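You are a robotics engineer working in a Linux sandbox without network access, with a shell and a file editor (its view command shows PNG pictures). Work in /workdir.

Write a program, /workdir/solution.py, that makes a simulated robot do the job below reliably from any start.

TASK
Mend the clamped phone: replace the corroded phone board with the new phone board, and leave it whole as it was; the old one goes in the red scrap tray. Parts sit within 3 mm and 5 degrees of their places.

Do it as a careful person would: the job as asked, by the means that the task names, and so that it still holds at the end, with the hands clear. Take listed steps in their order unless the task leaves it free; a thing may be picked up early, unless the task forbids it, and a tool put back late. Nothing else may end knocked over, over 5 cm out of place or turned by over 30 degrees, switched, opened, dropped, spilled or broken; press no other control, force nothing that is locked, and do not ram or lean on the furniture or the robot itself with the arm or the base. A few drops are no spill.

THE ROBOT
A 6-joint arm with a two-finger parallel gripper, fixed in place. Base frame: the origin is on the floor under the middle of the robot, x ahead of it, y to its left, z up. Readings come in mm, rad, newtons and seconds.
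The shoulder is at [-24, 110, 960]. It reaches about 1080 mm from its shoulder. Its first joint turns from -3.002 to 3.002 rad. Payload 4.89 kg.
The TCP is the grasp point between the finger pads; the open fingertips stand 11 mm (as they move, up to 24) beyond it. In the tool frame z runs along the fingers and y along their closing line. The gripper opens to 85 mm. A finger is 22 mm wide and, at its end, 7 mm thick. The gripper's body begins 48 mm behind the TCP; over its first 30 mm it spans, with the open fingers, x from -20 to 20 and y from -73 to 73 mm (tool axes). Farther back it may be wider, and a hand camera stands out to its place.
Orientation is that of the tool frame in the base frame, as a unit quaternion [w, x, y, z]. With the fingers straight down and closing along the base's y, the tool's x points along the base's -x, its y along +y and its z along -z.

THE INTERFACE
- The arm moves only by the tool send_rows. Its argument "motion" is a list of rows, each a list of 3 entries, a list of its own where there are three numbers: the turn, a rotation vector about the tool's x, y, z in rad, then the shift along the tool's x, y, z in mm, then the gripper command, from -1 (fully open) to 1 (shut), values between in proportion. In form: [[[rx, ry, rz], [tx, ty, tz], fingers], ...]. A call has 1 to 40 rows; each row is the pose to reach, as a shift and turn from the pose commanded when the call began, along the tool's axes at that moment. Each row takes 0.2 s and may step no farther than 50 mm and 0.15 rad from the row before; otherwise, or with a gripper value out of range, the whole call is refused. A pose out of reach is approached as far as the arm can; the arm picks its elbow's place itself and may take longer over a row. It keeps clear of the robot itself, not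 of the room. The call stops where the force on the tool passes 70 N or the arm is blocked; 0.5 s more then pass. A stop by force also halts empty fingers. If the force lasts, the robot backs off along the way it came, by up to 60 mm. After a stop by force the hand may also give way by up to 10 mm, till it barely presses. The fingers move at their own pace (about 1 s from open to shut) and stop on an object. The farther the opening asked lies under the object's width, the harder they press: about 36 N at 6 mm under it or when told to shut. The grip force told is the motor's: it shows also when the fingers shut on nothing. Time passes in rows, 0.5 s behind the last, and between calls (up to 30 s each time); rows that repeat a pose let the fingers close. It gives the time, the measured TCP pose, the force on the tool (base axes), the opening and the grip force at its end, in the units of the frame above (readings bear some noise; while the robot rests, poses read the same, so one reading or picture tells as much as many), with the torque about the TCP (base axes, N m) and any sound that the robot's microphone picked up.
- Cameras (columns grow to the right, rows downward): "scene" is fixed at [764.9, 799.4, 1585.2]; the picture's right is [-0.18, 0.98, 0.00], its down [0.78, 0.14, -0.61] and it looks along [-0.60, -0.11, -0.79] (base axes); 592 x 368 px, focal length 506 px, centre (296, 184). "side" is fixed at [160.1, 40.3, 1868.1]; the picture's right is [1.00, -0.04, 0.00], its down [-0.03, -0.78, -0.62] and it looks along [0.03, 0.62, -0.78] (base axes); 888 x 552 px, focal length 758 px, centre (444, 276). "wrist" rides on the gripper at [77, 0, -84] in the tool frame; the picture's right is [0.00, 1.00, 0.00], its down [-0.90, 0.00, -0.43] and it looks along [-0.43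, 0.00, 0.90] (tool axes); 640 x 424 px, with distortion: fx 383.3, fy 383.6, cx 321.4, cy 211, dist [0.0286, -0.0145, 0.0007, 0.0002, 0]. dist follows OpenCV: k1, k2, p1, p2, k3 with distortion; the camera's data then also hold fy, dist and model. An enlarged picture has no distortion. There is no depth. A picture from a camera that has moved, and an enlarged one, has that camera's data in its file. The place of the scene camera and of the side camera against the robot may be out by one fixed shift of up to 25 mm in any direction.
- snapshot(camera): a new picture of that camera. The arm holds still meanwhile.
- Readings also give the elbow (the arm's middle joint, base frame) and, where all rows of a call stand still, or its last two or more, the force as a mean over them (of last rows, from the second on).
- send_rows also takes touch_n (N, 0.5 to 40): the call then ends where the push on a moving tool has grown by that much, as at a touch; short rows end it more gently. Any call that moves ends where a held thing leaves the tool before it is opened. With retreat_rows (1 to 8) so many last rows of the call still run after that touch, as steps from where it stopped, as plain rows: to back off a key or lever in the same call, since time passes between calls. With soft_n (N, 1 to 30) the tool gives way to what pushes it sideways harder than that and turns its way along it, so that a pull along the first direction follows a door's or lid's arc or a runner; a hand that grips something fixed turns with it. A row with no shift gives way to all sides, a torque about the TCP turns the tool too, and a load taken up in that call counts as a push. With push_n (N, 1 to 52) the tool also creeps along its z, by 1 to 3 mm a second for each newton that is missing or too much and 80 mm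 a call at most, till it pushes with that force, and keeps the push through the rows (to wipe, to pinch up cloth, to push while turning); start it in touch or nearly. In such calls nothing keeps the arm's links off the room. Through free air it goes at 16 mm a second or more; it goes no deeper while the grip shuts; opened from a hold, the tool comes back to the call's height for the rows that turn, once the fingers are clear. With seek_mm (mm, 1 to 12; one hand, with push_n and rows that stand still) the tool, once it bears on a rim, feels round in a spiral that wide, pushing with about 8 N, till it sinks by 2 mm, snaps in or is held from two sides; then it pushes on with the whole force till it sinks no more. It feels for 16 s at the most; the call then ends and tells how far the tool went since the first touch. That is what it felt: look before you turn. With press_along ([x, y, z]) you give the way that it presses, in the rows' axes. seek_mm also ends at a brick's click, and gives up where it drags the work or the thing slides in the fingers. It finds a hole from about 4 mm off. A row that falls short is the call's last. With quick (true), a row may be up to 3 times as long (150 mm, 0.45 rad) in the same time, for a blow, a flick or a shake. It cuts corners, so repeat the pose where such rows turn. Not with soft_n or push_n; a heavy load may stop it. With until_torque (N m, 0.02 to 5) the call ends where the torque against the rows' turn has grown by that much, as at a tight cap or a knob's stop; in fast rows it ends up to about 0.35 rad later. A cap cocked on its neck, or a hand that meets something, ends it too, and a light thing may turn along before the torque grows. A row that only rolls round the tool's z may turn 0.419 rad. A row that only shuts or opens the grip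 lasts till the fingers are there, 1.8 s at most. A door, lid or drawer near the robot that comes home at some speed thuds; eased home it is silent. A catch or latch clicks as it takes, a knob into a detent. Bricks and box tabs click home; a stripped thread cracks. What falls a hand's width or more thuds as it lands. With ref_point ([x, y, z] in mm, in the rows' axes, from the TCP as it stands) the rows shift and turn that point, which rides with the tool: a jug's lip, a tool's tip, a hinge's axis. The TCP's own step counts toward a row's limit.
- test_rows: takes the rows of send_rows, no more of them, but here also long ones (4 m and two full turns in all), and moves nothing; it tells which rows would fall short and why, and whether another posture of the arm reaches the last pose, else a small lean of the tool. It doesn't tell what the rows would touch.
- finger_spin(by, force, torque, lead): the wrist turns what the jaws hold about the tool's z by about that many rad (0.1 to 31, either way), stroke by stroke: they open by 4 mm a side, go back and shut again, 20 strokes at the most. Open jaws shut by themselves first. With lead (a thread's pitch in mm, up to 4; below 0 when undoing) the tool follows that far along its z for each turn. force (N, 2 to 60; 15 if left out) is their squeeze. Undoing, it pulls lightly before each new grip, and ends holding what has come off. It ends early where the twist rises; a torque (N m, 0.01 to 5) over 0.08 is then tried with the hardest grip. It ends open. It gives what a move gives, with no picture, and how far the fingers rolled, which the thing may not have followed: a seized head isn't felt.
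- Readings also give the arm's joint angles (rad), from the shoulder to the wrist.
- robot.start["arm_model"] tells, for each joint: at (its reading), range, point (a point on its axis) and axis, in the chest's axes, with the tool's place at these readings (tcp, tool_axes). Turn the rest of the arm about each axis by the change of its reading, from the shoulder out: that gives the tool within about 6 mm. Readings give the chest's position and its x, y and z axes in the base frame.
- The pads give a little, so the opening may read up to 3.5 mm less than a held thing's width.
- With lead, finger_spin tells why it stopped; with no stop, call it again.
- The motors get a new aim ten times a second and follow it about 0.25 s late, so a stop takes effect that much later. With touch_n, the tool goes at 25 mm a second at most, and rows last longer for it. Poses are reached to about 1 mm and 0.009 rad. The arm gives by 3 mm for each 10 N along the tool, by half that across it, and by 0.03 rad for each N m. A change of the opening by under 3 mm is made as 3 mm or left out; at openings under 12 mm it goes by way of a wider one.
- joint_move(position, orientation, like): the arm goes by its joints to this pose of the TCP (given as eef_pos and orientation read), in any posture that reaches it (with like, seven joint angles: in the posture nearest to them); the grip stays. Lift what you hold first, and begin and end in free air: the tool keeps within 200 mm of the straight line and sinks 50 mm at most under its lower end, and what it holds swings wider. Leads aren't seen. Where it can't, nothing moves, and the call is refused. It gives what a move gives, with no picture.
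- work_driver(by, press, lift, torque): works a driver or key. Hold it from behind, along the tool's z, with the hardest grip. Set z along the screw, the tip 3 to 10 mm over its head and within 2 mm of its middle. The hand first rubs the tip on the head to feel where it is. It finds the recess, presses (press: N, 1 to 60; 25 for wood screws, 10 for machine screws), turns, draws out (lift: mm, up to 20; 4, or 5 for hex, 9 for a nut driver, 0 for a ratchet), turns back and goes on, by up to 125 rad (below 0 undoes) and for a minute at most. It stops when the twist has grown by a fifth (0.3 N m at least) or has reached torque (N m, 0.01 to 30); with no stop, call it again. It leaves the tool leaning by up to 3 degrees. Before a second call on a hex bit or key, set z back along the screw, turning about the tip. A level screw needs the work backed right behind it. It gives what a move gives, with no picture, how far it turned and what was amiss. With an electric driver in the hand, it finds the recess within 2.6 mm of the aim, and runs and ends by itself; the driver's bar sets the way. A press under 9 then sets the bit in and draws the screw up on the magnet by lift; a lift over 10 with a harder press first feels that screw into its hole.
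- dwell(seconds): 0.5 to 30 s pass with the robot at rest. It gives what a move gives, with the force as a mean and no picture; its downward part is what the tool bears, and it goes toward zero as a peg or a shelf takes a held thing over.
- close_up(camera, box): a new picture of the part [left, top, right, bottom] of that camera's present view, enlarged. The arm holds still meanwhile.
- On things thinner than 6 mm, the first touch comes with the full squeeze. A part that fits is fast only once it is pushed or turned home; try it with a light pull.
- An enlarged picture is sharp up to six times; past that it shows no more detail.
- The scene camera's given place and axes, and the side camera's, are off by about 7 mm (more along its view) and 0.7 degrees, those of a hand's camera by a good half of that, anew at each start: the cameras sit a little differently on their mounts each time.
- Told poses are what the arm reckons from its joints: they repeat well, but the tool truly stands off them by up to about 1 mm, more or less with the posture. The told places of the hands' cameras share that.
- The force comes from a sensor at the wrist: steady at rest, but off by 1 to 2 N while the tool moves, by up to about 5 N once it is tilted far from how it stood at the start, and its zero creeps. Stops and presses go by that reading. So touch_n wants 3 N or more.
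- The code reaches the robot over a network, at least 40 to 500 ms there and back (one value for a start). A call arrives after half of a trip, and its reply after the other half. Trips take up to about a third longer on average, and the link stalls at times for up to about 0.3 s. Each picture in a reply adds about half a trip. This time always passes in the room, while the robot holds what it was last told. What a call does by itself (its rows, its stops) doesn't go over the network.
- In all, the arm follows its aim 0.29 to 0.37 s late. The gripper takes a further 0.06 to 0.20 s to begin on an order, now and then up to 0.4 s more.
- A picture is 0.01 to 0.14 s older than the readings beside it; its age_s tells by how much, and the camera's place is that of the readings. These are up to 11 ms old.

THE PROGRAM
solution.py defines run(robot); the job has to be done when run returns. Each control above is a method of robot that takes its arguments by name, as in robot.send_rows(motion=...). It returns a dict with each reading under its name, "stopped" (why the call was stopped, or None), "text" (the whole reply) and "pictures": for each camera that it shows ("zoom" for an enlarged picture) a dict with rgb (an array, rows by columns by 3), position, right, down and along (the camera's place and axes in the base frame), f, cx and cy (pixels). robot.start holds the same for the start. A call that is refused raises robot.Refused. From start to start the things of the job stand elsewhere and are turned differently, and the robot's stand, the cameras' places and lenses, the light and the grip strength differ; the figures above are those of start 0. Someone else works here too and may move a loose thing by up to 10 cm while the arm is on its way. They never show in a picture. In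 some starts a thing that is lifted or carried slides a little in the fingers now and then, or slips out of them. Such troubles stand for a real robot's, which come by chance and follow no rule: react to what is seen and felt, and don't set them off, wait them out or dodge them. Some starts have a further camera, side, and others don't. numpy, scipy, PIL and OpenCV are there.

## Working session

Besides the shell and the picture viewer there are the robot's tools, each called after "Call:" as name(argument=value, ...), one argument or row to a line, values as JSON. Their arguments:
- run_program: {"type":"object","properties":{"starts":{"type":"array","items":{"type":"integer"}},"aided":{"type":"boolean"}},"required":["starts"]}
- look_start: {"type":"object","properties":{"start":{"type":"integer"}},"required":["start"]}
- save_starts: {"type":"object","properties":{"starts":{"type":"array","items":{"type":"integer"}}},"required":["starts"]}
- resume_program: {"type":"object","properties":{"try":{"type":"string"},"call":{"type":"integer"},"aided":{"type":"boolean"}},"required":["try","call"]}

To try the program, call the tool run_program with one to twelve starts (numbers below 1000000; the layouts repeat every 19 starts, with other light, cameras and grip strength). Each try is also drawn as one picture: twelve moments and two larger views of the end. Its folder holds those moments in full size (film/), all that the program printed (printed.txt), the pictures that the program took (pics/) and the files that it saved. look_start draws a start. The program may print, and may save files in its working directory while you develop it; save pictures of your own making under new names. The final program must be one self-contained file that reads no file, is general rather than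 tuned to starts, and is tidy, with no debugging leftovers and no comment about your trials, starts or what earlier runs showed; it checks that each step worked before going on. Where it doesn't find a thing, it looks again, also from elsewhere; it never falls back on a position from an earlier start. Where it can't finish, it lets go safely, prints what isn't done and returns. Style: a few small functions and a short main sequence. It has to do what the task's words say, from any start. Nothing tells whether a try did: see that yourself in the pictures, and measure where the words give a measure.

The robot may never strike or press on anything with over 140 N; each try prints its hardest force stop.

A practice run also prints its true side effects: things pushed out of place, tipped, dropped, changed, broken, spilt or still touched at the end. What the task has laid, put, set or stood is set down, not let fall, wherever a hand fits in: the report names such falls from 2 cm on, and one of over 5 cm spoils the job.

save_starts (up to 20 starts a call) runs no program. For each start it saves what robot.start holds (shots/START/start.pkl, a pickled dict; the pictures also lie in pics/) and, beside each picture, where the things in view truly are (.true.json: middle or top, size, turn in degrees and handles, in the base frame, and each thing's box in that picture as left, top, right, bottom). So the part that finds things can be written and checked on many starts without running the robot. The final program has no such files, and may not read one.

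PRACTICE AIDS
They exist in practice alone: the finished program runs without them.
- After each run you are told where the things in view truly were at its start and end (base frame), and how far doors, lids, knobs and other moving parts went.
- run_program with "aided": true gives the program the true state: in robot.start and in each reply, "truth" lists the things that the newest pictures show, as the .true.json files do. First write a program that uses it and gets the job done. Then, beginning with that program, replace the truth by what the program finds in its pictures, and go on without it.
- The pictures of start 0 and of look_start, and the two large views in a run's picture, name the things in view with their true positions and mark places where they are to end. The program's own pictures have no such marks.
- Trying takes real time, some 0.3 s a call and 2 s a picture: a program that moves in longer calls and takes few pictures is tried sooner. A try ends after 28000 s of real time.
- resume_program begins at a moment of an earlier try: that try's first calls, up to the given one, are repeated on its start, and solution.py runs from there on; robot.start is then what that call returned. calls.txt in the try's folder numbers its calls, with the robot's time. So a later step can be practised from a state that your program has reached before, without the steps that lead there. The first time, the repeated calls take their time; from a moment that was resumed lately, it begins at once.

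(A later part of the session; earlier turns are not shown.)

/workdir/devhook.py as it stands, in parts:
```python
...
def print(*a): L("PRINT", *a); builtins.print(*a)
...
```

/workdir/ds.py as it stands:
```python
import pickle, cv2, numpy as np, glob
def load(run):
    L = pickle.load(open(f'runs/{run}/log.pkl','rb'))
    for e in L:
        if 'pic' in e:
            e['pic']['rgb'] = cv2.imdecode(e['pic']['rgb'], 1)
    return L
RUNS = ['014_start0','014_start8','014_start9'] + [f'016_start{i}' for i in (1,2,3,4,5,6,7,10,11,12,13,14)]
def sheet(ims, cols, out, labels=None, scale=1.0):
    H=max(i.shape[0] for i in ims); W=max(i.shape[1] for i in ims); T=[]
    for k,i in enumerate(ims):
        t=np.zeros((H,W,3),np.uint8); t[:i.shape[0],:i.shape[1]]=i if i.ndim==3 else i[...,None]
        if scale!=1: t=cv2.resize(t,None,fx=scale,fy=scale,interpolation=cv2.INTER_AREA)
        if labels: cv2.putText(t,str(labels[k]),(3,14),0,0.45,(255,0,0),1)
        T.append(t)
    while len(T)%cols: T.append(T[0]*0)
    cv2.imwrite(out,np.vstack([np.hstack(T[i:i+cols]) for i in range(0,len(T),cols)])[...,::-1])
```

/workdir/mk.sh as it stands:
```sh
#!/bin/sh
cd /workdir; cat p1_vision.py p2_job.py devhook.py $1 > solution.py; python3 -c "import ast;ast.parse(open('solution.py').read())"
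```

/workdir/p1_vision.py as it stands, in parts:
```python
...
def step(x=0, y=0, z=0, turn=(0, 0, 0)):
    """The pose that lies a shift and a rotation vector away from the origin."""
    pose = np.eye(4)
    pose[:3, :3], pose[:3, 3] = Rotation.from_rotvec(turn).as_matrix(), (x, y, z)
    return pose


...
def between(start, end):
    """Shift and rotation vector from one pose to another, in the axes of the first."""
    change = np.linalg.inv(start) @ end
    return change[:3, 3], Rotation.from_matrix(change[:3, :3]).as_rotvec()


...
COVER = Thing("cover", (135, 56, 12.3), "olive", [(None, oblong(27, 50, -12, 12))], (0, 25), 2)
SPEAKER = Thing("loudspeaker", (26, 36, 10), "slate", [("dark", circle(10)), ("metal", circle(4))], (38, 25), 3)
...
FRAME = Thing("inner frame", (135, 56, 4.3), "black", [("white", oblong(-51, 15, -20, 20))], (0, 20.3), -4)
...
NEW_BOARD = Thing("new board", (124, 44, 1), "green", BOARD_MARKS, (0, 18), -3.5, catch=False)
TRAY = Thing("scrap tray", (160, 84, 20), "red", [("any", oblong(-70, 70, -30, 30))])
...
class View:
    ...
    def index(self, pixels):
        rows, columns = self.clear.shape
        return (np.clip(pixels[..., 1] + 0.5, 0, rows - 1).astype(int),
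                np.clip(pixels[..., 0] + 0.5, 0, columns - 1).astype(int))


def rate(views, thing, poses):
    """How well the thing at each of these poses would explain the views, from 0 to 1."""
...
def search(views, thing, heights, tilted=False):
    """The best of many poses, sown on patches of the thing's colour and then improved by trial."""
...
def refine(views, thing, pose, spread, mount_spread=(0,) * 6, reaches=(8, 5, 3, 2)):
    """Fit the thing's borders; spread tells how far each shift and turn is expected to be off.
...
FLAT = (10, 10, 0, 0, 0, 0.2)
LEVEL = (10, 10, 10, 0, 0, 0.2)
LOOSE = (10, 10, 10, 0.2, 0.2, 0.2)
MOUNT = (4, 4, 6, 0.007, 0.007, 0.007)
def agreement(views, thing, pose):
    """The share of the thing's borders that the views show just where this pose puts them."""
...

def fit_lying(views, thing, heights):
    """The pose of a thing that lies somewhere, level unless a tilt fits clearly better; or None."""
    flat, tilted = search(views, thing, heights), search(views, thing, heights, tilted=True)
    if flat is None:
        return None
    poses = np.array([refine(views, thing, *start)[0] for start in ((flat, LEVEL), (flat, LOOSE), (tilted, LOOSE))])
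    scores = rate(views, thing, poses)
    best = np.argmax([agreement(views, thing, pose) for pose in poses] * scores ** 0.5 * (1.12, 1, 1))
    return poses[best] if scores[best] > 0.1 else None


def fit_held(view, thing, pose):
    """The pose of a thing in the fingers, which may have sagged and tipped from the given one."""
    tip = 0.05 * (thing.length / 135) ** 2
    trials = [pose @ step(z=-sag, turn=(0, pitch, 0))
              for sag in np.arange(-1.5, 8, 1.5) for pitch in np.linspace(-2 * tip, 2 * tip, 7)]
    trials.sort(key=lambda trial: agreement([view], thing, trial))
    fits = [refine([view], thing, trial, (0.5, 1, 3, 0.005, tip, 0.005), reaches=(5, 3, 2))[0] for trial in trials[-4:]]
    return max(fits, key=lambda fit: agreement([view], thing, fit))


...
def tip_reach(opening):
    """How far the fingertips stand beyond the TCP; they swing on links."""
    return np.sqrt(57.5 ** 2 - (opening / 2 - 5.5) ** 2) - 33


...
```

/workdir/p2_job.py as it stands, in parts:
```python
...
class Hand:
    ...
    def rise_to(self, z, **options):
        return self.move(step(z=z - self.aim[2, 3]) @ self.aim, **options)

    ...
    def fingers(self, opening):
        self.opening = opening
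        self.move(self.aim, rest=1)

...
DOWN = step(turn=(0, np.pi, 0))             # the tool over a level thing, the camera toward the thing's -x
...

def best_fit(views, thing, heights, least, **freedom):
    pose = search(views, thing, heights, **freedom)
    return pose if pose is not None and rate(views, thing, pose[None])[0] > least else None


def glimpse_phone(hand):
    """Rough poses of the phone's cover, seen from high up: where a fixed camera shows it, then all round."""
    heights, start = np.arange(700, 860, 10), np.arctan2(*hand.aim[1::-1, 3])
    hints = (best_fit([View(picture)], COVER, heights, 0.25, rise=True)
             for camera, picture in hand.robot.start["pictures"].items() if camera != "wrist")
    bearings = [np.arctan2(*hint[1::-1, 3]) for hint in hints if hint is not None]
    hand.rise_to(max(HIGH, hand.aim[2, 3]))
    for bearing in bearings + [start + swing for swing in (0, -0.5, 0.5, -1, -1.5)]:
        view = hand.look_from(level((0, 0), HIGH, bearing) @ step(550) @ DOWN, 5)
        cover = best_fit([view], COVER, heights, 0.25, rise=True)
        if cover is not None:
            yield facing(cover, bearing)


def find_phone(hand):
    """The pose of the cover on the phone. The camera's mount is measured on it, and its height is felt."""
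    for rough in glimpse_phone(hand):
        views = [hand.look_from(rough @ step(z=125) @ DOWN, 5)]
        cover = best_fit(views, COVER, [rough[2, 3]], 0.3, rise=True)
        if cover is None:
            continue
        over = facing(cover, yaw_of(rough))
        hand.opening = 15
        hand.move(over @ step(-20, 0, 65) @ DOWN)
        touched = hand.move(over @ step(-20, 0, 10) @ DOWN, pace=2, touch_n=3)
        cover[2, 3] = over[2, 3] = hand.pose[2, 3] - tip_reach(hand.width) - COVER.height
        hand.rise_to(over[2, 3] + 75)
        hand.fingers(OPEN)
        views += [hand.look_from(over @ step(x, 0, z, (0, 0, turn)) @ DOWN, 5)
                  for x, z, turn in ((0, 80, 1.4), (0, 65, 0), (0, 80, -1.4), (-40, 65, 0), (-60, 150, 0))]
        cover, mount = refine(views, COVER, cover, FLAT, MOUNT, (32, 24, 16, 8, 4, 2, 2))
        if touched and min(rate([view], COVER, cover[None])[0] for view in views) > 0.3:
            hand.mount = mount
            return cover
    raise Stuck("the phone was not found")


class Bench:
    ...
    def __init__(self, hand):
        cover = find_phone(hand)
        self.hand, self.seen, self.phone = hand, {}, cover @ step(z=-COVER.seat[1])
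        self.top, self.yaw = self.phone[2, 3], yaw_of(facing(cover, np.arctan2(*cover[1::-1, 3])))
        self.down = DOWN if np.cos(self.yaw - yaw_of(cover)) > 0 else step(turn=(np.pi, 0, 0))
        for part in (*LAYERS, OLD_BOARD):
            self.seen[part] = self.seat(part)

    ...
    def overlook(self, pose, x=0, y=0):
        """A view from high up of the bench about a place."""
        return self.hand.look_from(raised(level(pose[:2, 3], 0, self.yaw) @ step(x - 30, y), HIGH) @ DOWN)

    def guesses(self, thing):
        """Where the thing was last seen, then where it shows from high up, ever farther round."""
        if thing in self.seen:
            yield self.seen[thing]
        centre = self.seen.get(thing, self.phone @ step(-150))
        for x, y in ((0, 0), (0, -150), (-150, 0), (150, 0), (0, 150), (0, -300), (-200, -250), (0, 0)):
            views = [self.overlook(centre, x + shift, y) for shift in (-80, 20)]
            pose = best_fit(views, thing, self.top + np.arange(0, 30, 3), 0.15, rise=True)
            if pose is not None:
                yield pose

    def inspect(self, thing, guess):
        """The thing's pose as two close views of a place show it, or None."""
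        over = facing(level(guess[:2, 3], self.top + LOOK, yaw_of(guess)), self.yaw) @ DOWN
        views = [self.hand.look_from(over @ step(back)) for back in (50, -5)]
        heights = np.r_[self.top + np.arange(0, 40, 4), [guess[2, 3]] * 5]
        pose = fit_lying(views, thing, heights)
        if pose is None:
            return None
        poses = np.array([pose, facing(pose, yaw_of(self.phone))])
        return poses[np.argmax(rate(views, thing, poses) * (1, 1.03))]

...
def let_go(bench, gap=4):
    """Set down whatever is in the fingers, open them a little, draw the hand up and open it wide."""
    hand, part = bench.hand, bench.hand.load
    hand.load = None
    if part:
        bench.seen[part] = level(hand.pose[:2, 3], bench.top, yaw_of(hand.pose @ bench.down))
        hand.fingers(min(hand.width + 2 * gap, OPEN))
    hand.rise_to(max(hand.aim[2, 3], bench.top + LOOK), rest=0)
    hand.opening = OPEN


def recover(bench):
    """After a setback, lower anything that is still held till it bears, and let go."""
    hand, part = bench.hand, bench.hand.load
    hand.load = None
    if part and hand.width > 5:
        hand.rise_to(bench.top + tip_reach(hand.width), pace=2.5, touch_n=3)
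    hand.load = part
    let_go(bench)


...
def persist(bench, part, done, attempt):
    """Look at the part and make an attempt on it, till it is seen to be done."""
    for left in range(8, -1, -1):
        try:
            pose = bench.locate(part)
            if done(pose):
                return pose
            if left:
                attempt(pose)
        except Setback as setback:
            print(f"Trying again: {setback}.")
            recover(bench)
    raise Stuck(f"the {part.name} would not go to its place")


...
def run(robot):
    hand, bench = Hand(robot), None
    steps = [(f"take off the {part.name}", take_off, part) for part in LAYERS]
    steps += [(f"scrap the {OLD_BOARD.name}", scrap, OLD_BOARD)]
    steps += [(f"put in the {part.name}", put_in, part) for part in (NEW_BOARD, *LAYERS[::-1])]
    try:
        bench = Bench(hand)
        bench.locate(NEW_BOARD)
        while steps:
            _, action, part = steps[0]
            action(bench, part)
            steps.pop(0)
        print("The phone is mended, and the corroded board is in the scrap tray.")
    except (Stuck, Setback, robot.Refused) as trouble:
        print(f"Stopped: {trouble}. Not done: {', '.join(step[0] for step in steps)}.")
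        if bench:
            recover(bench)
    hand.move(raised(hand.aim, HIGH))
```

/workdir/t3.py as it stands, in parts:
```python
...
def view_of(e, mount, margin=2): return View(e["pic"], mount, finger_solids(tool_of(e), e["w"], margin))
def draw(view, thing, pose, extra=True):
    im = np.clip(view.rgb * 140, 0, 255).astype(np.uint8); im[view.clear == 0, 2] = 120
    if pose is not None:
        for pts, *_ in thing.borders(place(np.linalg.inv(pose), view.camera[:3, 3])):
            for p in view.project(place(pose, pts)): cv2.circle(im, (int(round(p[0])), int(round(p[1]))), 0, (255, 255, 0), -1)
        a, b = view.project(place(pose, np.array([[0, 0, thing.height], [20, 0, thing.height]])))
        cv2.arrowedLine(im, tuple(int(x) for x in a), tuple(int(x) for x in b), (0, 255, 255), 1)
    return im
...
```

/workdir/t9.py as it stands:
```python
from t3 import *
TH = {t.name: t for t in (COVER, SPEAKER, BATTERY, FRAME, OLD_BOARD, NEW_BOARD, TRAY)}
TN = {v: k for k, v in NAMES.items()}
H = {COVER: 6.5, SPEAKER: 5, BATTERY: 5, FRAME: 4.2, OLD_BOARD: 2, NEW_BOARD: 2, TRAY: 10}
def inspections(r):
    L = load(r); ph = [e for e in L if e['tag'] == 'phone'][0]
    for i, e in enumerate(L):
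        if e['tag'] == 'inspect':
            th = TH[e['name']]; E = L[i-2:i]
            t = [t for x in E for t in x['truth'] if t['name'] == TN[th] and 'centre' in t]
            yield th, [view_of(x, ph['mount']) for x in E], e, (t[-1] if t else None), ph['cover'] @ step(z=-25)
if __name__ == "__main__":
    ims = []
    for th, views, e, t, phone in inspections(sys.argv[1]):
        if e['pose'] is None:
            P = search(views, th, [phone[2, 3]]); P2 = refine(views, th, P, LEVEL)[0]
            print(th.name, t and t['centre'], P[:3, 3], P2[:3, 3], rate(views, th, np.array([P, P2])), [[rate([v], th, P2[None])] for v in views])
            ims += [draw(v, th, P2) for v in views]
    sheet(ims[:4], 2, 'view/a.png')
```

```bash
cd /workdir && cat > t14.py <<'E'
from t9 import *
import os, multiprocessing as mp
cv2.setNumThreads(1)
def job(r):
    L = load(r); ph = [e for e in L if e['tag'] == 'phone'][0]; phone = ph['cover'] @ step(z=-25); out = []
    O = [e for e in L if 'overlook' in e['tag']]; T = {}
    for a, b in zip(O[::2], O[1::2]):
        if 'free' in a['tag'] and len(out) % 2 == 1 and 0: continue
        views = [view_of(x, ph['mount']) for x in (a, b)]
        for th in TH.values():
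            t = [t for x in (a, b) for t in x['truth'] if t['name'] == TN[th] and 'centre' in t]
            P = search(views, th, phone[2, 3] + np.arange(0, 30, 3))
            if P is None: out.append((r, a['n'], th.name, bool(t), None)); continue
            Q = refine(views, th, P, LEVEL)[0]
            err = np.linalg.norm(Q[:2, 3] - t[-1]['centre'][:2]) if t else 999
            out.append((r, a['n'], th.name, bool(t), (rate(views, th, P[None])[0], rate(views, th, Q[None])[0], agreement(views, th, Q), err, between(phone, Q)[0], t and between(phone, step(*t[-1]['centre']))[0], len(t))))
    return out
if __name__ == "__main__":
    runs = [r for r in sorted(os.listdir('runs')) if r[:3] in sys.argv[1:] and r != '020_start0']
    with mp.Pool(2) as p: R = sum(p.map(job, runs), [])
    pickle.dump(R, open('over.pkl', 'wb'))
E
cat > t15.py <<'E'
import pickle, numpy as np
np.set_printoptions(precision=2, suppress=True, linewidth=220)
R = pickle.load(open('over.pkl', 'rb')); G = {}
for r, n, name, vis, x in R:
    if x is None: G.setdefault((name, 'none', vis), []).append((0, 0, 0)); continue
    G.setdefault((name, 'hit' if x[3] < 20 else 'false', vis), []).append(x[:3])
for k, a in sorted(G.items()):
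    a = np.array(a); print(k, len(a), *[np.percentile(a[:, i], [0, 10, 50, 90, 100]) for i in (0, 2)])
E
export OMP_NUM_THREADS=1; time python3 t14.py 020 022 && python3 t15.py
```

```text
('battery', 'false', False) 19 [0.06 0.06 0.08 0.11 0.17] [0.02 0.03 0.05 0.15 0.32]
('battery', 'false', True) 3 [0.07 0.08 0.1  0.15 0.16] [0.03 0.03 0.04 0.05 0.06]
('battery', 'hit', True) 40 [0.13 0.3  0.4  0.56 0.58] [0.11 0.32 0.41 0.59 0.7 ]
('corroded board', 'false', False) 51 [0.01 0.01 0.06 0.08 0.09] [0.01 0.02 0.05 0.11 0.25]
('corroded board', 'hit', True) 11 [0.35 0.37 0.6  0.62 0.64] [0.51 0.53 0.65 0.71 0.74]
('cover', 'false', True) 2 [0.17 0.17 0.2  0.23 0.24] [0.07 0.08 0.13 0.18 0.19]
('cover', 'hit', True) 60 [0.22 0.42 0.62 0.67 0.68] [0.13 0.29 0.78 0.89 0.91]
('inner frame', 'false', True) 21 [0.04 0.05 0.14 0.21 0.23] [0.02 0.02 0.1  0.15 0.18]
('inner frame', 'hit', True) 41 [0.2  0.24 0.37 0.69 0.77] [0.41 0.44 0.57 0.96 0.98]
('loudspeaker', 'false', False) 17 [0.09 0.13 0.2  0.27 0.34] [0.08 0.14 0.17 0.27 0.34]
('loudspeaker', 'false', True) 1 [0.17 0.17 0.17 0.17 0.17] [0.09 0.09 0.09 0.09 0.09]
('loudspeaker', 'hit', True) 44 [0.29 0.35 0.49 0.63 0.71] [0.21 0.36 0.72 0.83 0.85]
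('new board', 'hit', True) 62 [0.2  0.37 0.58 0.64 0.71] [0.34 0.35 0.5  0.74 0.77]
('scrap tray', 'false', False) 2 [0.21 0.25 0.4  0.55 0.59] [0.01 0.03 0.14 0.24 0.27]
('scrap tray', 'hit', True) 59 [0.33 0.38 0.55 0.69 0.78] [0.18 0.22 0.39 0.69 0.8 ]
('scrap tray', 'none', False) 1 [0. 0. 0. 0. 0.] [0. 0. 0. 0. 0.]
real	4m23.398s
user	7m31.784s
sys	0m9.585s
```

```bash
cd /workdir && python3 - <<'E'
import pickle, numpy as np
np.set_printoptions(precision=2, suppress=True, linewidth=220)
R = pickle.load(open('over.pkl', 'rb')); G = {}
for r, n, name, vis, x in R:
    if x is None: continue
    if x[3] > 20 and x[1] * x[2] > 0.035: print('FALSE', r, n, name, np.array(x[:3]), x[4].round(), x[5] if not vis else x[5].round())
    if x[3] < 20: G.setdefault((name, x[6]), []).append((x[1] * x[2], x[2]))
for k, a in sorted(G.items()):
    a = np.array(a); print(k, len(a), *[np.percentile(a[:, i], [0, 10, 50, 90, 100]) for i in (0, 1)])
E
```

```text
FALSE 020_start18 27 loudspeaker [0.27 0.2  0.2 ] [332.  21.  22.] []
FALSE 022_start11 23 loudspeaker [0.28 0.21 0.29] [-154.  261.   54.] []
FALSE 022_start3 23 loudspeaker [0.19 0.13 0.34] [-179.  203.   58.] []
FALSE 022_start4 23 loudspeaker [0.34 0.28 0.2 ] [-219.  290.   11.] []
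FALSE 022_start9 165 scrap tray [0.59 0.49 0.27] [-168.  122.  -12.] []
('battery', 1) 1 [0.01 0.01 0.01 0.01 0.01] [0.11 0.11 0.11 0.11 0.11]
('battery', 2) 39 [0.08 0.12 0.14 0.21 0.25] [0.3  0.32 0.42 0.59 0.7 ]
('corroded board', 2) 11 [0.16 0.2  0.3  0.38 0.39] [0.51 0.53 0.65 0.71 0.74]
('cover', 2) 60 [0.01 0.12 0.48 0.55 0.6 ] [0.13 0.29 0.78 0.89 0.91]
('inner frame', 2) 41 [0.08 0.1  0.26 0.64 0.72] [0.41 0.44 0.57 0.96 0.98]
('loudspeaker', 1) 17 [0.06 0.08 0.12 0.19 0.24] [0.21 0.24 0.38 0.42 0.45]
('loudspeaker', 2) 27 [0.2  0.25 0.37 0.48 0.49] [0.46 0.66 0.77 0.83 0.85]
('new board', 2) 62 [0.07 0.16 0.24 0.44 0.47] [0.34 0.35 0.5  0.74 0.77]
('scrap tray', 1) 19 [0.05 0.06 0.08 0.11 0.35] [0.18 0.2  0.25 0.27 0.56]
('scrap tray', 2) 40 [0.07 0.09 0.34 0.42 0.44] [0.21 0.22 0.58 0.71 0.8 ]
```

```bash
cd /workdir && python3 - <<'E'
def edit(path, pairs):
    s = open(path).read()
    for a, b in pairs:
        if isinstance(a, tuple): a = s[s.index(a[0]):s.index(a[1])]
        assert s.count(a) == 1, a
        s = s.replace(a, b)
    open(path, 'w').write(s)
open('ed.py', 'w').write('''def edit(path, pairs):
    s = open(path).read()
    for a, b in pairs:
        if isinstance(a, tuple): a = s[s.index(a[0]):s.index(a[1], s.index(a[0]))]
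        assert s.count(a) == 1, a
        s = s.replace(a, b)
    open(path, 'w').write(s)
''')
edit('p1_vision.py', [(("def fit_lying(", "def fit_held("), '''def fit_lying(views, thing, heights):
    """The pose of a thing that lies somewhere, level unless a tilt fits clearly better; or None."""
    flat, tilted = search(views, thing, heights), search(views, thing, heights, tilted=True)
    if flat is None:
        return None
    poses = np.array([refine(views, thing, *start)[0] for start in ((flat, LEVEL), (flat, LOOSE), (tilted, LOOSE))])
    colours, borders = rate(views, thing, poses), np.array([agreement(views, thing, pose) for pose in poses])
    best = np.argmax(borders * colours ** 0.5 * (1.12, 1, 1))
    return poses[best] if colours[best] * borders[best] > 0.11 else None


''')])
E
cat > t16.py <<'E'
from t9 import *
import os, multiprocessing as mp
cv2.setNumThreads(1)
def job(r):
    L = load(r); ph = [e for e in L if e['tag'] == 'phone'][0]; phone = ph['cover'] @ step(z=-25); out = []
    O = [e for e in L if 'overlook' in e['tag']]; T = {}
    for a, b in zip(O[::2], O[1::2]):
        views = [view_of(x, ph['mount']) for x in (a, b)]
        for th in (SPEAKER, FRAME, NEW_BOARD, TRAY):
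            if th is not SPEAKER and 'free' in a['tag']: continue
            t = [t for x in (a, b) for t in x['truth'] if t['name'] == TN[th] and 'centre' in t]
            Q = fit_lying(views, th, phone[2, 3] + np.arange(0, 40, 4))
            err = np.linalg.norm(Q[:2, 3] - t[-1]['centre'][:2]) if t and Q is not None else 999
            if Q is None and len(t) == 2: print('MISS', r, a['n'], th.name, a['tag'][-25:], between(phone, step(*t[-1]['centre']))[0].round(), flush=True)
            if Q is not None and err > 20: print('FALSE', r, a['n'], th.name, len(t), rate(views, th, Q[None]) * agreement(views, th, Q), between(phone, Q)[0].round(), flush=True)
if __name__ == "__main__":
    runs = [r for r in sorted(os.listdir('runs')) if r[:3] in sys.argv[1:] and r != '020_start0']
    with mp.Pool(2) as p: p.map(job, runs)
E
export OMP_NUM_THREADS=1; time python3 t16.py 020 021 022 | grep -v 'MISS.*inner frame'
```

```text
FALSE 021_start4 23 loudspeaker 0 [0.15] [-232.  256.   53.]
FALSE 021_start5 33 loudspeaker 0 [0.13] [-203.  213.   50.]
MISS 021_start1 141 loudspeaker s/overlook/look_from/look [  80. -180.    5.]
FALSE 021_start2 23 loudspeaker 0 [0.13] [-254.  249.   55.]
FALSE 022_start4 23 loudspeaker 0 [0.15] [-232.  256.   53.]
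MISS 022_start9 145 new board s/overlook/look_from/look [-140. -141.   13.]
FALSE 022_start9 165 scrap tray 0 [0.19] [-170.  118.   -5.]
real	4m48.843s
user	8m6.451s
sys	0m17.385s
```

```bash
cd /workdir && python3 - <<'E'
from ed import edit
edit('p1_vision.py', [('''    return poses[best] if colours[best] * borders[best] > 0.11 else None
''', '''    plausible = min(heights) - 6 < poses[best, 2, 3] < max(heights) + 6
    return poses[best] if plausible and colours[best] * borders[best] > 0.11 else None
''')])
edit('p2_job.py', [
(("def best_fit(", "def glimpse_phone("), '''def best_fit(views, thing, heights, least):
    pose = search(views, thing, heights)
    return pose if pose is not None and rate(views, thing, pose[None])[0] > least else None


'''),
("heights, 0.25, rise=True)\n             for", "heights, 0.25)\n             for"),
("cover = best_fit([view], COVER, heights, 0.25, rise=True)", "cover = best_fit([view], COVER, heights, 0.25)"),
("best_fit(views, COVER, [rough[2, 3]], 0.3, rise=True)", "best_fit(views, COVER, rough[2, 3] + np.arange(-40, 41, 5), 0.3)"),
('''        self.down = DOWN if''', '''        self.heights = self.top + np.arange(0, 40, 4)       # at which a thing may lie
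        self.down = DOWN if'''),
('''            views = [self.overlook(centre, x + shift, y) for shift in (-80, 20)]
            pose = best_fit(views, thing, self.top + np.arange(0, 30, 3), 0.15, rise=True)
''', '''            pose = fit_lying([self.overlook(centre, x + shift, y) for shift in (-80, 20)], thing, self.heights)
'''),
('''        heights = np.r_[self.top + np.arange(0, 40, 4), [guess[2, 3]] * 5]
        pose = fit_lying(views, thing, heights)
''', '''        pose = fit_lying(views, thing, np.r_[self.heights, [max(guess[2, 3], self.top)] * 5])
'''),
('''    if part and hand.width > 5:
        hand.rise_to(bench.top + tip_reach(hand.width), pace=2.5, touch_n=3)
''', '''    if part:
        hand.fingers(0)
        if hand.width > 5:
            hand.rise_to(bench.top + tip_reach(hand.width), pace=2.5, touch_n=3)
'''),
("', '.join(step[0] for step in steps)", "', '.join(name for name, _, _ in steps)"),
])
E
./mk.sh; cat > sm.py <<'E'
"""short report of runs: python3 sm.py 023"""
import sys, os, re
for r in sorted(os.listdir('runs'), key=lambda r: (r[:3], int(r.split('start')[1]))):
    if r[:3] in sys.argv[1:] and os.path.exists(f'runs/{r}/log.txt'):
        t = open(f'runs/{r}/log.txt').read(); calls = re.findall(r'^ +(\d+) t=([\d.]+)', t, re.M)
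        print(r, calls[-1], 'none:', re.findall(r'INSPECT (.*) None', t), [l[6:].replace('Trying again: ', '') for l in t.split('\n') if l.startswith(('PRINT', 'CRASH')) and 'is mended' not in l], 'OK' if 'is mended' in t else 'FAILED')
E
```

```text
(no output)
```

Call:
run_program(
  starts=[9,13,14,15,16,17,19,20,21,22,23,24],
  aided=true,
)

```text
start 9: the program ran to its end; ended at 653 s after 305 calls; force stops 0; side effects: none; picture: runs/023_start9/film.png
truly, at the start (base frame, mm): new phone board middle [437.0, 537.0, 763.0], turned 52.0 degrees; inner frame middle [435.0, 736.0, 774.0], turned 45.0 degrees; ribbed phone cover middle [435.0, 736.0, 781.0], turned 45.0 degrees; red scrap tray top [231.0, 694.0, 754.0], turned 65.0 degrees; red scrap tray middle [231.0, 694.0, 760.0], turned 65.0 degrees; phone leaflet middle [105.0, 844.0, 883.0], turned 41.0 degrees; board rest middle [437.0, 537.0, 755.0], turned 52.0 degrees
truly, at the end (base frame, mm): new phone board middle [435.0, 736.0, 770.0], turned 45.0 degrees; inner frame middle [435.0, 736.0, 774.0], turned 45.0 degrees; ribbed phone cover middle [435.0, 736.0, 781.0], turned 45.0 degrees; corroded phone board middle [231.0, 694.0, 756.0], turned 67.0 degrees; red scrap tray top [231.0, 694.0, 754.0], turned 65.0 degrees; board rest middle [437.0, 537.0, 755.0], turned 52.0 degrees; red scrap tray middle [231.0, 694.0, 760.0], turned 65.0 degrees; phone leaflet middle [105.0, 844.0, 883.0], turned 41.0 degrees; tall cell comb middle [661.0, 899.0, 762.0], turned 135.0 degrees
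The phone is mended, and the corroded board is in the scrap tray.

start 13: the program ran to its end; ended at 731 s after 338 calls; force stops 0; side effects: none; picture: runs/023_start13/film.png
truly, at the start (base frame, mm): new phone board middle [337.0, 609.0, 763.0], turned 39.0 degrees; inner frame middle [364.0, 807.0, 774.0], turned 45.0 degrees; ribbed phone cover middle [364.0, 807.0, 781.0], turned 45.0 degrees; red scrap tray top [185.0, 715.0, 754.0], turned 34.0 degrees; red scrap tray middle [185.0, 715.0, 760.0], turned 34.0 degrees
truly, at the end (base frame, mm): new phone board middle [364.0, 807.0, 770.0], turned 45.0 degrees; inner frame middle [364.0, 807.0, 774.0], turned 45.0 degrees; ribbed phone cover middle [364.0, 807.0, 781.0], turned 45.0 degrees; corroded phone board middle [185.0, 715.0, 756.0], turned 34.0 degrees; red scrap tray top [185.0, 715.0, 754.0], turned 34.0 degrees; board rest middle [337.0, 609.0, 755.0], turned 39.0 degrees; red scrap tray middle [185.0, 715.0, 760.0], turned 34.0 degrees; phone leaflet middle [88.0, 902.0, 883.0], turned 44.0 degrees
Trying again: the fingers met something beside the inner frame.
Trying again: the fingers met something beside the loudspeaker.
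The phone is mended, and the corroded board is in the scrap tray.

start 14: the program ran to its end; ended at 604 s after 320 calls; force stops 0; side effects: none; picture: runs/023_start14/film.png
truly, at the start (base frame, mm): new phone board middle [381.0, 556.0, 763.0], turned 54.0 degrees; inner frame middle [364.0, 736.0, 774.0], turned 45.0 degrees; ribbed phone cover middle [364.0, 736.0, 781.0], turned 45.0 degrees; red scrap tray top [129.0, 599.0, 754.0], turned 48.0 degrees
truly, at the end (base frame, mm): new phone board middle [364.0, 736.0, 770.0], turned 45.0 degrees; inner frame middle [364.0, 736.0, 774.0], turned 45.0 degrees; ribbed phone cover middle [364.0, 736.0, 781.0], turned 45.0 degrees; corroded phone board middle [130.0, 600.0, 756.0], turned 48.0 degrees; red scrap tray top [129.0, 599.0, 754.0], turned 48.0 degrees; board rest middle [381.0, 556.0, 755.0], turned 54.0 degrees; phone leaflet middle [90.0, 861.0, 883.0], turned 49.0 degrees; red scrap tray middle [129.0, 599.0, 760.0], turned 48.0 degrees; tall cell comb middle [590.0, 899.0, 762.0], turned 135.0 degrees; flat cell comb middle [499.0, 991.0, 754.0], turned 135.0 degrees
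Trying again: the fingers missed the inner frame.
The phone is mended, and the corroded board is in the scrap tray.

start 15: the program ran to its end; ended at 656 s after 309 calls; force stops 0; side effects: none; picture: runs/023_start15/film.png
truly, at the start (base frame, mm): new phone board middle [218.0, 639.0, 763.0], turned 37.0 degrees; inner frame middle [364.0, 736.0, 774.0], turned 45.0 degrees; ribbed phone cover middle [364.0, 736.0, 781.0], turned 45.0 degrees; red scrap tray top [399.0, 514.0, 754.0], turned -153.0 degrees
truly, at the end (base frame, mm): new phone board middle [364.0, 736.0, 770.0], turned 45.0 degrees; inner frame middle [364.0, 736.0, 774.0], turned 45.0 degrees; ribbed phone cover middle [364.0, 736.0, 781.0], turned 45.0 degrees; corroded phone board middle [399.0, 514.0, 756.0], turned 27.0 degrees; red scrap tray top [399.0, 514.0, 754.0], turned -153.0 degrees; phone leaflet middle [176.0, 890.0, 883.0], turned 33.0 degrees; board rest middle [218.0, 639.0, 755.0], turned 37.0 degrees; red scrap tray middle [399.0, 514.0, 760.0], turned -153.0 degrees; tall cell comb middle [590.0, 899.0, 762.0], turned 135.0 degrees; flat cell comb middle [499.0, 991.0, 754.0], turned 135.0 degrees
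The phone is mended, and the corroded board is in the scrap tray.

start 16: the program ran to its end; ended at 595 s after 309 calls; force stops 0; side effects: none; picture: runs/023_start16/film.png
truly, at the start (base frame, mm): new phone board middle [449.0, 605.0, 763.0], turned 41.0 degrees; inner frame middle [470.0, 772.0, 774.0], turned 45.0 degrees; ribbed phone cover middle [470.0, 772.0, 781.0], turned 45.0 degrees; red scrap tray top [242.0, 699.0, 754.0], turned -118.0 degrees
truly, at the end (base frame, mm): new phone board middle [470.0, 771.0, 770.0], turned 45.0 degrees; inner frame middle [470.0, 772.0, 774.0], turned 45.0 degrees; ribbed phone cover middle [470.0, 772.0, 781.0], turned 46.0 degrees; corroded phone board middle [242.0, 700.0, 756.0], turned 62.0 degrees; red scrap tray top [242.0, 699.0, 754.0], turned -118.0 degrees; board rest middle [449.0, 605.0, 755.0], turned 41.0 degrees; red scrap tray middle [242.0, 699.0, 760.0], turned -118.0 degrees; phone leaflet middle [276.0, 993.0, 883.0], turned 44.0 degrees
The phone is mended, and the corroded board is in the scrap tray.

start 17: the program ran to its end; ended at 743 s after 310 calls; force stops 0; side effects: none; picture: runs/023_start17/film.png
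truly, at the start (base frame, mm): new phone board middle [206.0, 576.0, 763.0], turned 71.0 degrees; inner frame middle [293.0, 736.0, 774.0], turned 45.0 degrees; ribbed phone cover middle [293.0, 736.0, 781.0], turned 45.0 degrees; red scrap tray top [74.0, 637.0, 754.0], turned 43.0 degrees; red scrap tray middle [74.0, 637.0, 760.0], turned 43.0 degrees; phone leaflet middle [64.0, 929.0, 883.0], turned 43.0 degrees
truly, at the end (base frame, mm): new phone board middle [294.0, 736.0, 770.0], turned 45.0 degrees; inner frame middle [293.0, 736.0, 774.0], turned 45.0 degrees; ribbed phone cover middle [293.0, 736.0, 781.0], turned 45.0 degrees; corroded phone board middle [75.0, 636.0, 756.0], turned 43.0 degrees; red scrap tray top [74.0, 637.0, 754.0], turned 43.0 degrees; board rest middle [206.0, 576.0, 755.0], turned 71.0 degrees; phone leaflet middle [64.0, 929.0, 883.0], turned 43.0 degrees; red scrap tray middle [74.0, 637.0, 760.0], turned 43.0 degrees; tall cell comb middle [520.0, 899.0, 762.0], turned 135.0 degrees; flat cell comb middle [428.0, 991.0, 754.0], turned 135.0 degrees
The phone is mended, and the corroded board is in the scrap tray.

start 19: the program ran to its end; ended at 144 s after 70 calls; force stops 0; side effects: none; picture: runs/023_start19/film.png
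truly, at the start (base frame, mm): new phone board middle [248.0, 646.0, 763.0], turned 33.0 degrees; inner frame middle [329.0, 842.0, 774.0], turned 45.0 degrees; ribbed phone cover middle [329.0, 842.0, 781.0], turned 45.0 degrees; red scrap tray top [78.0, 699.0, 754.0], turned 62.0 degrees; board rest middle [248.0, 646.0, 755.0], turned 33.0 degrees
truly, at the end (base frame, mm): new phone board middle [248.0, 646.0, 763.0], turned 33.0 degrees; inner frame middle [329.0, 842.0, 774.0], turned 45.0 degrees; ribbed phone cover middle [329.0, 842.0, 781.0], turned 45.0 degrees; red scrap tray top [78.0, 699.0, 754.0], turned 62.0 degrees; board rest middle [248.0, 646.0, 755.0], turned 33.0 degrees
Stopped: the phone was not found. Not done: take off the cover, take off the loudspeaker, take off the battery, take off the inner frame, scrap the corroded board, put in the new board, put in the inner frame, put in the battery, put in the loudspeaker, put in the cover.

start 20: the program ran to its end; ended at 665 s after 306 calls; force stops 0; side effects: none; picture: runs/023_start20/film.png
truly, at the start (base frame, mm): new phone board middle [323.0, 585.0, 763.0], turned 19.0 degrees; inner frame middle [329.0, 771.0, 774.0], turned 45.0 degrees; ribbed phone cover middle [329.0, 771.0, 781.0], turned 45.0 degrees; red scrap tray top [76.0, 643.0, 754.0], turned 19.0 degrees; red scrap tray middle [76.0, 643.0, 760.0], turned 19.0 degrees
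truly, at the end (base frame, mm): new phone board middle [329.0, 771.0, 770.0], turned 45.0 degrees; inner frame middle [329.0, 771.0, 774.0], turned 45.0 degrees; ribbed phone cover middle [329.0, 771.0, 781.0], turned 45.0 degrees; corroded phone board middle [76.0, 644.0, 756.0], turned 19.0 degrees; red scrap tray top [76.0, 643.0, 754.0], turned 19.0 degrees; board rest middle [323.0, 585.0, 755.0], turned 19.0 degrees; phone leaflet middle [138.0, 975.0, 883.0], turned 46.0 degrees; red scrap tray middle [76.0, 643.0, 760.0], turned 19.0 degrees; tall cell comb middle [555.0, 934.0, 762.0], turned 135.0 degrees; flat cell comb middle [463.0, 1026.0, 754.0], turned 135.0 degrees
The phone is mended, and the corroded board is in the scrap tray.

start 21: the program ran to its end; ended at 671 s after 346 calls; force stops 0; side effects: none; picture: runs/023_start21/film.png
truly, at the start (base frame, mm): new phone board middle [411.0, 479.0, 763.0], turned 42.0 degrees; inner frame middle [435.0, 736.0, 774.0], turned 45.0 degrees; ribbed phone cover middle [435.0, 736.0, 781.0], turned 45.0 degrees; red scrap tray top [223.0, 679.0, 754.0], turned 28.0 degrees; red scrap tray middle [223.0, 679.0, 760.0], turned 28.0 degrees
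truly, at the end (base frame, mm): new phone board middle [435.0, 736.0, 770.0], turned 45.0 degrees; inner frame middle [435.0, 736.0, 774.0], turned 45.0 degrees; ribbed phone cover middle [435.0, 736.0, 781.0], turned 45.0 degrees; corroded phone board middle [224.0, 679.0, 756.0], turned 27.0 degrees; red scrap tray top [223.0, 679.0, 754.0], turned 28.0 degrees; red scrap tray middle [223.0, 679.0, 760.0], turned 28.0 degrees; board rest middle [411.0, 479.0, 755.0], turned 42.0 degrees; phone leaflet middle [149.0, 874.0, 883.0], turned 44.0 degrees; tall cell comb middle [661.0, 899.0, 762.0], turned 135.0 degrees
Trying again: the fingers missed the battery.
The phone is mended, and the corroded board is in the scrap tray.

start 22: the program ran to its end; ended at 614 s after 319 calls; force stops 0; side effects: none; picture: runs/023_start22/film.png
truly, at the start (base frame, mm): new phone board middle [203.0, 607.0, 763.0], turned 49.0 degrees; inner frame middle [328.0, 772.0, 774.0], turned 45.0 degrees; ribbed phone cover middle [328.0, 772.0, 781.0], turned 45.0 degrees; red scrap tray top [336.0, 461.0, 754.0], turned 65.0 degrees; board rest middle [203.0, 607.0, 755.0], turned 49.0 degrees
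truly, at the end (base frame, mm): new phone board middle [329.0, 772.0, 770.0], turned 45.0 degrees; inner frame middle [328.0, 772.0, 774.0], turned 45.0 degrees; ribbed phone cover middle [328.0, 772.0, 781.0], turned 45.0 degrees; corroded phone board middle [337.0, 462.0, 756.0], turned 65.0 degrees; red scrap tray top [336.0, 461.0, 754.0], turned 65.0 degrees; phone leaflet middle [160.0, 915.0, 883.0], turned 30.0 degrees; board rest middle [203.0, 607.0, 755.0], turned 49.0 degrees; red scrap tray middle [336.0, 461.0, 760.0], turned 65.0 degrees; tall cell comb middle [555.0, 934.0, 762.0], turned 135.0 degrees; flat cell comb middle [463.0, 1026.0, 754.0], turned 135.0 degrees
Trying again: the fingers missed the battery.
The phone is mended, and the corroded board is in the scrap tray.

start 23: the program ran to its end; ended at 591 s after 306 calls; force stops 0; side effects: none; picture: runs/023_start23/film.png
truly, at the start (base frame, mm): new phone board middle [210.0, 625.0, 763.0], turned 17.0 degrees; inner frame middle [329.0, 842.0, 774.0], turned 45.0 degrees; ribbed phone cover middle [329.0, 842.0, 781.0], turned 45.0 degrees; red scrap tray top [113.0, 732.0, 754.0], turned 25.0 degrees
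truly, at the end (base frame, mm): new phone board middle [329.0, 842.0, 770.0], turned 45.0 degrees; inner frame middle [329.0, 842.0, 774.0], turned 45.0 degrees; ribbed phone cover middle [329.0, 842.0, 781.0], turned 45.0 degrees; corroded phone board middle [113.0, 732.0, 756.0], turned 25.0 degrees; red scrap tray top [113.0, 732.0, 754.0], turned 25.0 degrees; board rest middle [210.0, 625.0, 755.0], turned 17.0 degrees; red scrap tray middle [113.0, 732.0, 760.0], turned 25.0 degrees; phone leaflet middle [69.0, 992.0, 883.0], turned 38.0 degrees
The phone is mended, and the corroded board is in the scrap tray.

start 24: the program ran to its end; ended at 615 s after 306 calls; force stops 0; side effects: none; picture: runs/023_start24/film.png
truly, at the start (base frame, mm): new phone board middle [344.0, 621.0, 763.0], turned 68.0 degrees; inner frame middle [364.0, 807.0, 774.0], turned 45.0 degrees; ribbed phone cover middle [364.0, 807.0, 781.0], turned 45.0 degrees; red scrap tray top [131.0, 681.0, 754.0], turned 33.0 degrees; board rest middle [344.0, 621.0, 755.0], turned 68.0 degrees; red scrap tray middle [131.0, 681.0, 760.0], turned 33.0 degrees
truly, at the end (base frame, mm): new phone board middle [364.0, 807.0, 770.0], turned 45.0 degrees; inner frame middle [364.0, 807.0, 774.0], turned 45.0 degrees; ribbed phone cover middle [364.0, 807.0, 781.0], turned 45.0 degrees; corroded phone board middle [132.0, 682.0, 756.0], turned 33.0 degrees; red scrap tray top [131.0, 681.0, 754.0], turned 33.0 degrees; board rest middle [344.0, 621.0, 755.0], turned 68.0 degrees; red scrap tray middle [131.0, 681.0, 760.0], turned 33.0 degrees; phone leaflet middle [139.0, 957.0, 883.0], turned 45.0 degrees
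The phone is mended, and the corroded board is in the scrap tray.
```

```bash
cd /workdir && cut -c1-190 runs/023_start19/log.txt | head -24; cat > t17.py <<'E'
from t3 import *
L = [e for e in load(sys.argv[1]) if 'pic' in e]
print([(e['n'], e['tag'][-28:]) for e in L[:9]])
views = [view_of(e, np.eye(4), 5) for e in L[1:7]]
P = search(views[:1], COVER, np.arange(735, 815, 5)); print(P[:3, 3]); P[2, 3] = 775
Q, mount = refine(views, COVER, P, FLAT, MOUNT, (32, 24, 16, 8, 4, 2, 2))
print(Q[:3, 3], mount[:3, 3], [(rate([v], COVER, Q[None])[0].round(2), round(agreement([v], COVER, Q), 2)) for v in views])
sheet([draw(v, COVER, Q) for v in views], 3, 'view/a.png', scale=0.75)
E
python3 t17.py 023_start19
```

```text
    1 t=2.5 find_phone/glimpse_phone/rise_to         p=[ 231.6  389.7 1093.1] F=[0.0, -0.1, 0.0] w=85.3   
    2 t=5.7 ind_phone/glimpse_phone/look_from/travel p=[ 213.   506.9 1059.7] F=[0.3, -0.3, 0.0] w=85.3   
    4 t=9.3 find_phone/look_from/travel              p=[ 289.5  745.1 1059.8] F=[-0.3, 0.9, -0.5] w=85.3   
    5 t=11.8 find_phone/look_from/travel              p=[318.5 819.6 919.3] F=[0.0, 0.0, 0.6] w=85.3   
    7 t=14.4 find_phone                               p=[315.3 827.2 840. ] F=[0.0, 0.3, 0.5] w=14.3   
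    8 t=18.5 find_phone                               p=[315.  827.5 812.4] F=[0.0, 0.2, 1.1] w=14.3 {'touch_n': 3} stopped in row 17: the force on the tool changed by as much  
    9 t=20.2 find_phone/rise_to                       p=[314.7 827.1 850.3] F=[-0.2, -0.2, -0.4] w=14.3   
   10 t=22.7 find_phone/fingers                       p=[314.8 827.1 850.2] F=[-0.3, -0.3, -0.3] w=85.3   
   11 t=26.4 find_phone/look_from/travel              p=[329.3 841.5 855.6] F=[-0.2, -0.2, -0.6] w=85.3   
   13 t=30.4 find_phone/look_from/travel              p=[329.3 841.7 840.8] F=[-0.2, 0.1, 0.2] w=85.3   
   15 t=34.5 find_phone/look_from/travel              p=[329.2 841.6 855.2] F=[0.1, -0.4, -0.1] w=85.3   
   17 t=38.6 find_phone/look_from/travel              p=[300.7 812.2 840. ] F=[-0.1, 0.5, 0.2] w=85.3   
   19 t=40.9 find_phone/look_from/travel              p=[286.6 798.5 925.6] F=[-0.1, -0.4, -0.8] w=85.3   
   21 t=43.5 ind_phone/glimpse_phone/look_from/travel p=[ 270.4  752.7 1060. ] F=[0.0, 0.3, 0.0] w=85.3   
   22 t=46.6 ind_phone/glimpse_phone/look_from/travel p=[ 227.4  501.4 1060.3] F=[0.5, 0.5, 0.3] w=85.3   
   24 t=50.1 find_phone/look_from/travel              p=[ 291.   744.7 1060.2] F=[-0.3, -0.4, 0.0] w=85.3   
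   25 t=52.6 find_phone/look_from/travel              p=[320.  819.3 920.2] F=[-0.5, -0.2, 0.0] w=85.3   
   27 t=55.4 find_phone                               p=[313.  824.4 843. ] F=[0.1, -0.4, 0.5] w=14.8   
   28 t=59.8 find_phone                               p=[312.2 824.7 812.4] F=[0.4, 0.1, 0.6] w=14.8 {'touch_n': 3} stopped in row 19: the force on the tool changed by as much  
   29 t=61.5 find_phone/rise_to                       p=[312.4 824.6 850.3] F=[-0.1, -0.1, -0.5] w=14.8   
   30 t=63.8 find_phone/fingers                       p=[312.4 824.6 850.2] F=[0.3, 0.1, -0.5] w=85.3   
   31 t=67.4 find_phone/look_from/travel              p=[325.7 839.1 855.5] F=[0.0, -0.3, -0.4] w=85.3   
   33 t=71.5 find_phone/look_from/travel              p=[326.4 839.  840.7] F=[-0.2, 0.2, 0.5] w=85.3   
   35 t=75.5 find_phone/look_from/travel              p=[326.2 838.9 855.9] F=[0.0, -0.2, -0.3] w=85.3   
[(3, 'glimpse_phone/look_from/look'), (6, 'find_phone/look_from/look'), (12, 'find_phone/look_from/look'), (14, 'find_phone/look_from/look'), (16, 'find_phone/look_from/look'), (18, 'find_phone/look_from/look'), (20, 'find_phone/look_from/look'), (23, 'glimpse_phone/look_from/look'), (26, 'find_phone/look_from/look')]
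[328.59 841.57 774.38]
[329.32 842.24 775.  ] [0.25 2.71 4.2 ] [(np.float64(0.44), np.float64(0.9)), (np.float64(0.25), np.float64(0.79)), (np.float64(0.61), np.float64(0.77)), (np.float64(0.57), np.float64(0.82)), (np.float64(0.55), np.float64(0.82)), (np.float64(0.53), np.float64(0.78))]
```

View /workdir/view/a.png

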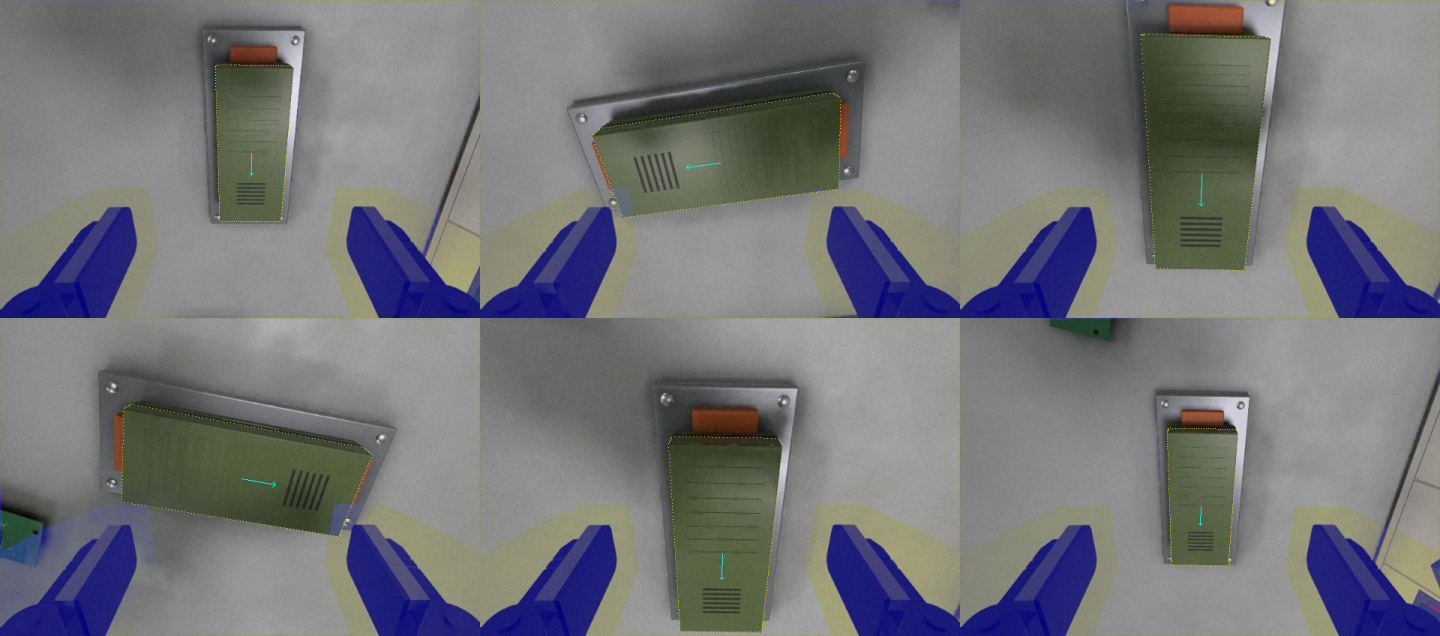

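```bash
cd /workdir && for s in 13 14 21 22; do echo == $s; grep -v '^  ' runs/023_start$s/log.txt | grep -B1 -A3 'Trying' | cut -c1-140; done; grep -B6 -A1 'Trying' runs/023_start13/log.txt | cut -c1-190
```

```text
== 13
INSPECT inner frame [445.52 731.8  750.66] ypr[45.09  0.    0.  ]  | true [446.  731.  749.8] y45.0 tilt0
PRINT Trying again: the fingers met something beside the inner frame.
INSPECT inner frame [505.82 758.51 750.35] ypr[45.12  0.    0.  ]  | true [507.  757.  749.8] y45.0 tilt0
INSPECT inner frame [505.48 758.09 750.75] ypr[45.12  0.    0.  ]  | true [507.  757.  749.8] y45.0 tilt0
FOLLOW inner frame [ 0.14  0.66 -0.39] [0.01 0.32 0.09] [504.7  758.78 794.97] ypr[45.12  0.28  0.11]  | true [506.  758.  794.8] y45.0 tilt
--
INSPECT loudspeaker [390.37 834.85 774.64] ypr[-134.82    0.      0.  ]  | true [391. 834. 775.] y45.0 tilt0
PRINT Trying again: the fingers met something beside the loudspeaker.
INSPECT loudspeaker [390.19 834.57 774.95] ypr[45.19  0.    0.  ]  | true [391. 834. 775.] y45.0 tilt0
INSPECT cover [518.98 652.48 750.71] ypr[45.01  0.    0.  ]  | true [520.  652.  749.5] y45.0 tilt0
FOLLOW cover [ 0.42  0.6  -0.09] [-0.    0.14  0.03] [519.05 653.51 795.13] ypr[45.06  0.31  0.19]  | true [520.  653.  794.5] y45.0 tilt0
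== 14
INSPECT inner frame [476.4  690.98 749.45] ypr[45.55  0.    0.  ]  | true [477.  691.  749.8] y46.0 tilt0
PRINT Trying again: the fingers missed the inner frame.
INSPECT inner frame [523.17 757.6  749.36] ypr[47.25  0.    0.  ]  | true [524.  757.  749.8] y47.0 tilt0
INSPECT inner frame [522.93 757.13 749.5 ] ypr[47.2  0.   0. ]  | true [524.  757.  749.8] y47.0 tilt0
FOLLOW inner frame [ 0.1   0.02 -0.13] [0.   0.29 0.03] [523.05 757.47 794.96] ypr[47.21  0.29  0.  ]  | true [524.  758.  795.8] y47.0 tilt
== 21
INSPECT battery [581.57 589.14 748.52] ypr[45.18  0.    0.  ]  | true [582. 589. 750.] y45.0 tilt0
PRINT Trying again: the fingers missed the battery.
INSPECT battery [606.37 635.41 748.57] ypr[45.21  0.    0.  ]  | true [606. 635. 750.] y45.0 tilt0
INSPECT battery [606.27 635.31 748.32] ypr[45.19  0.    0.  ]  | true [606. 635. 750.] y45.0 tilt0
FOLLOW battery [-0.55 -0.29  0.55] [0.04 0.16 0.16] [606.09 634.71 795.48] ypr[45.29  0.01  0.1 ]  | true [607. 635. 797.] y45.0 tilt0
== 22
INSPECT battery [311.5  618.53 749.04] ypr[44.94  0.    0.  ]  | true [312. 619. 750.] y45.0 tilt0
PRINT Trying again: the fingers missed the battery.
INSPECT battery [395.42 636.56 747.83] ypr[44.92  0.    0.  ]  | true [394. 636. 750.] y45.0 tilt0
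INSPECT battery [393.81 636.19 749.08] ypr[44.94  0.    0.  ]  | true [394. 636. 750.] y45.0 tilt0
FOLLOW battery [-0.33  0.58  0.14] [-0.03  0.1   0.05] [393.06 636.17 794.42] ypr[45.23  0.1  -0.03]  | true [394. 636. 795.] y45.0 tilt0
  228 t=486.8 inspect/look_from/travel                 p=[448.7 734.9 840.6] F=[0.0, -0.4, -0.3] w=85.1   
    rate inner frame 2 [0.51 0.51]
INSPECT inner frame [445.52 731.8  750.66] ypr[45.09  0.    0.  ]  | true [446.  731.  749.8] y45.0 tilt0
  230 t=491.6 put_in/attempt                           p=[445.7 732.  796.5] F=[0.7, -1.1, 0.6] w=68.5   
  231 t=494.4 put_in/attempt                           p=[445.6 732.  775.3] F=[0.0, -0.3, 1.3] w=68.5 {'touch_n': 4} stopped in row 10: the force on the tool changed by as much  
  232 t=495.9 put_in/attempt                           p=[445.5 731.8 777.3] F=[-0.3, -0.6, 0.1] w=68.5   
PRINT Trying again: the fingers met something beside the inner frame.
  233 t=497.5 recover/let_go/rise_to                   p=[445.6 731.9 840.5] F=[0.1, 0.0, -0.5] w=68.5   
--
  304 t=651.3 inspect/look_from/travel                 p=[355.  798.1 840.5] F=[0.3, -0.3, 0.3] w=84.8   
  306 t=653.6 inspect/look_from/travel                 p=[393.9 836.9 840.3] F=[0.0, -0.8, 0.5] w=84.8   
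    rate loudspeaker 2 [0.54 0.52]
INSPECT loudspeaker [390.37 834.85 774.64] ypr[-134.82    0.      0.  ]  | true [391. 834. 775.] y45.0 tilt0
  308 t=662.8 put_in/attempt                           p=[391.5 834.5 831.6] F=[-0.2, -0.7, -0.3] w=48.0   
  309 t=664.5 put_in/attempt                           p=[392.8 833.8 823.3] F=[-0.4, -0.7, 0.6] w=48.0 {'touch_n': 4}  
PRINT Trying again: the fingers met something beside the loudspeaker.
  310 t=665.7 recover/let_go/rise_to                   p=[392.7 833.8 840.1] F=[0.9, 0.3, 0.1] w=48.0   
```

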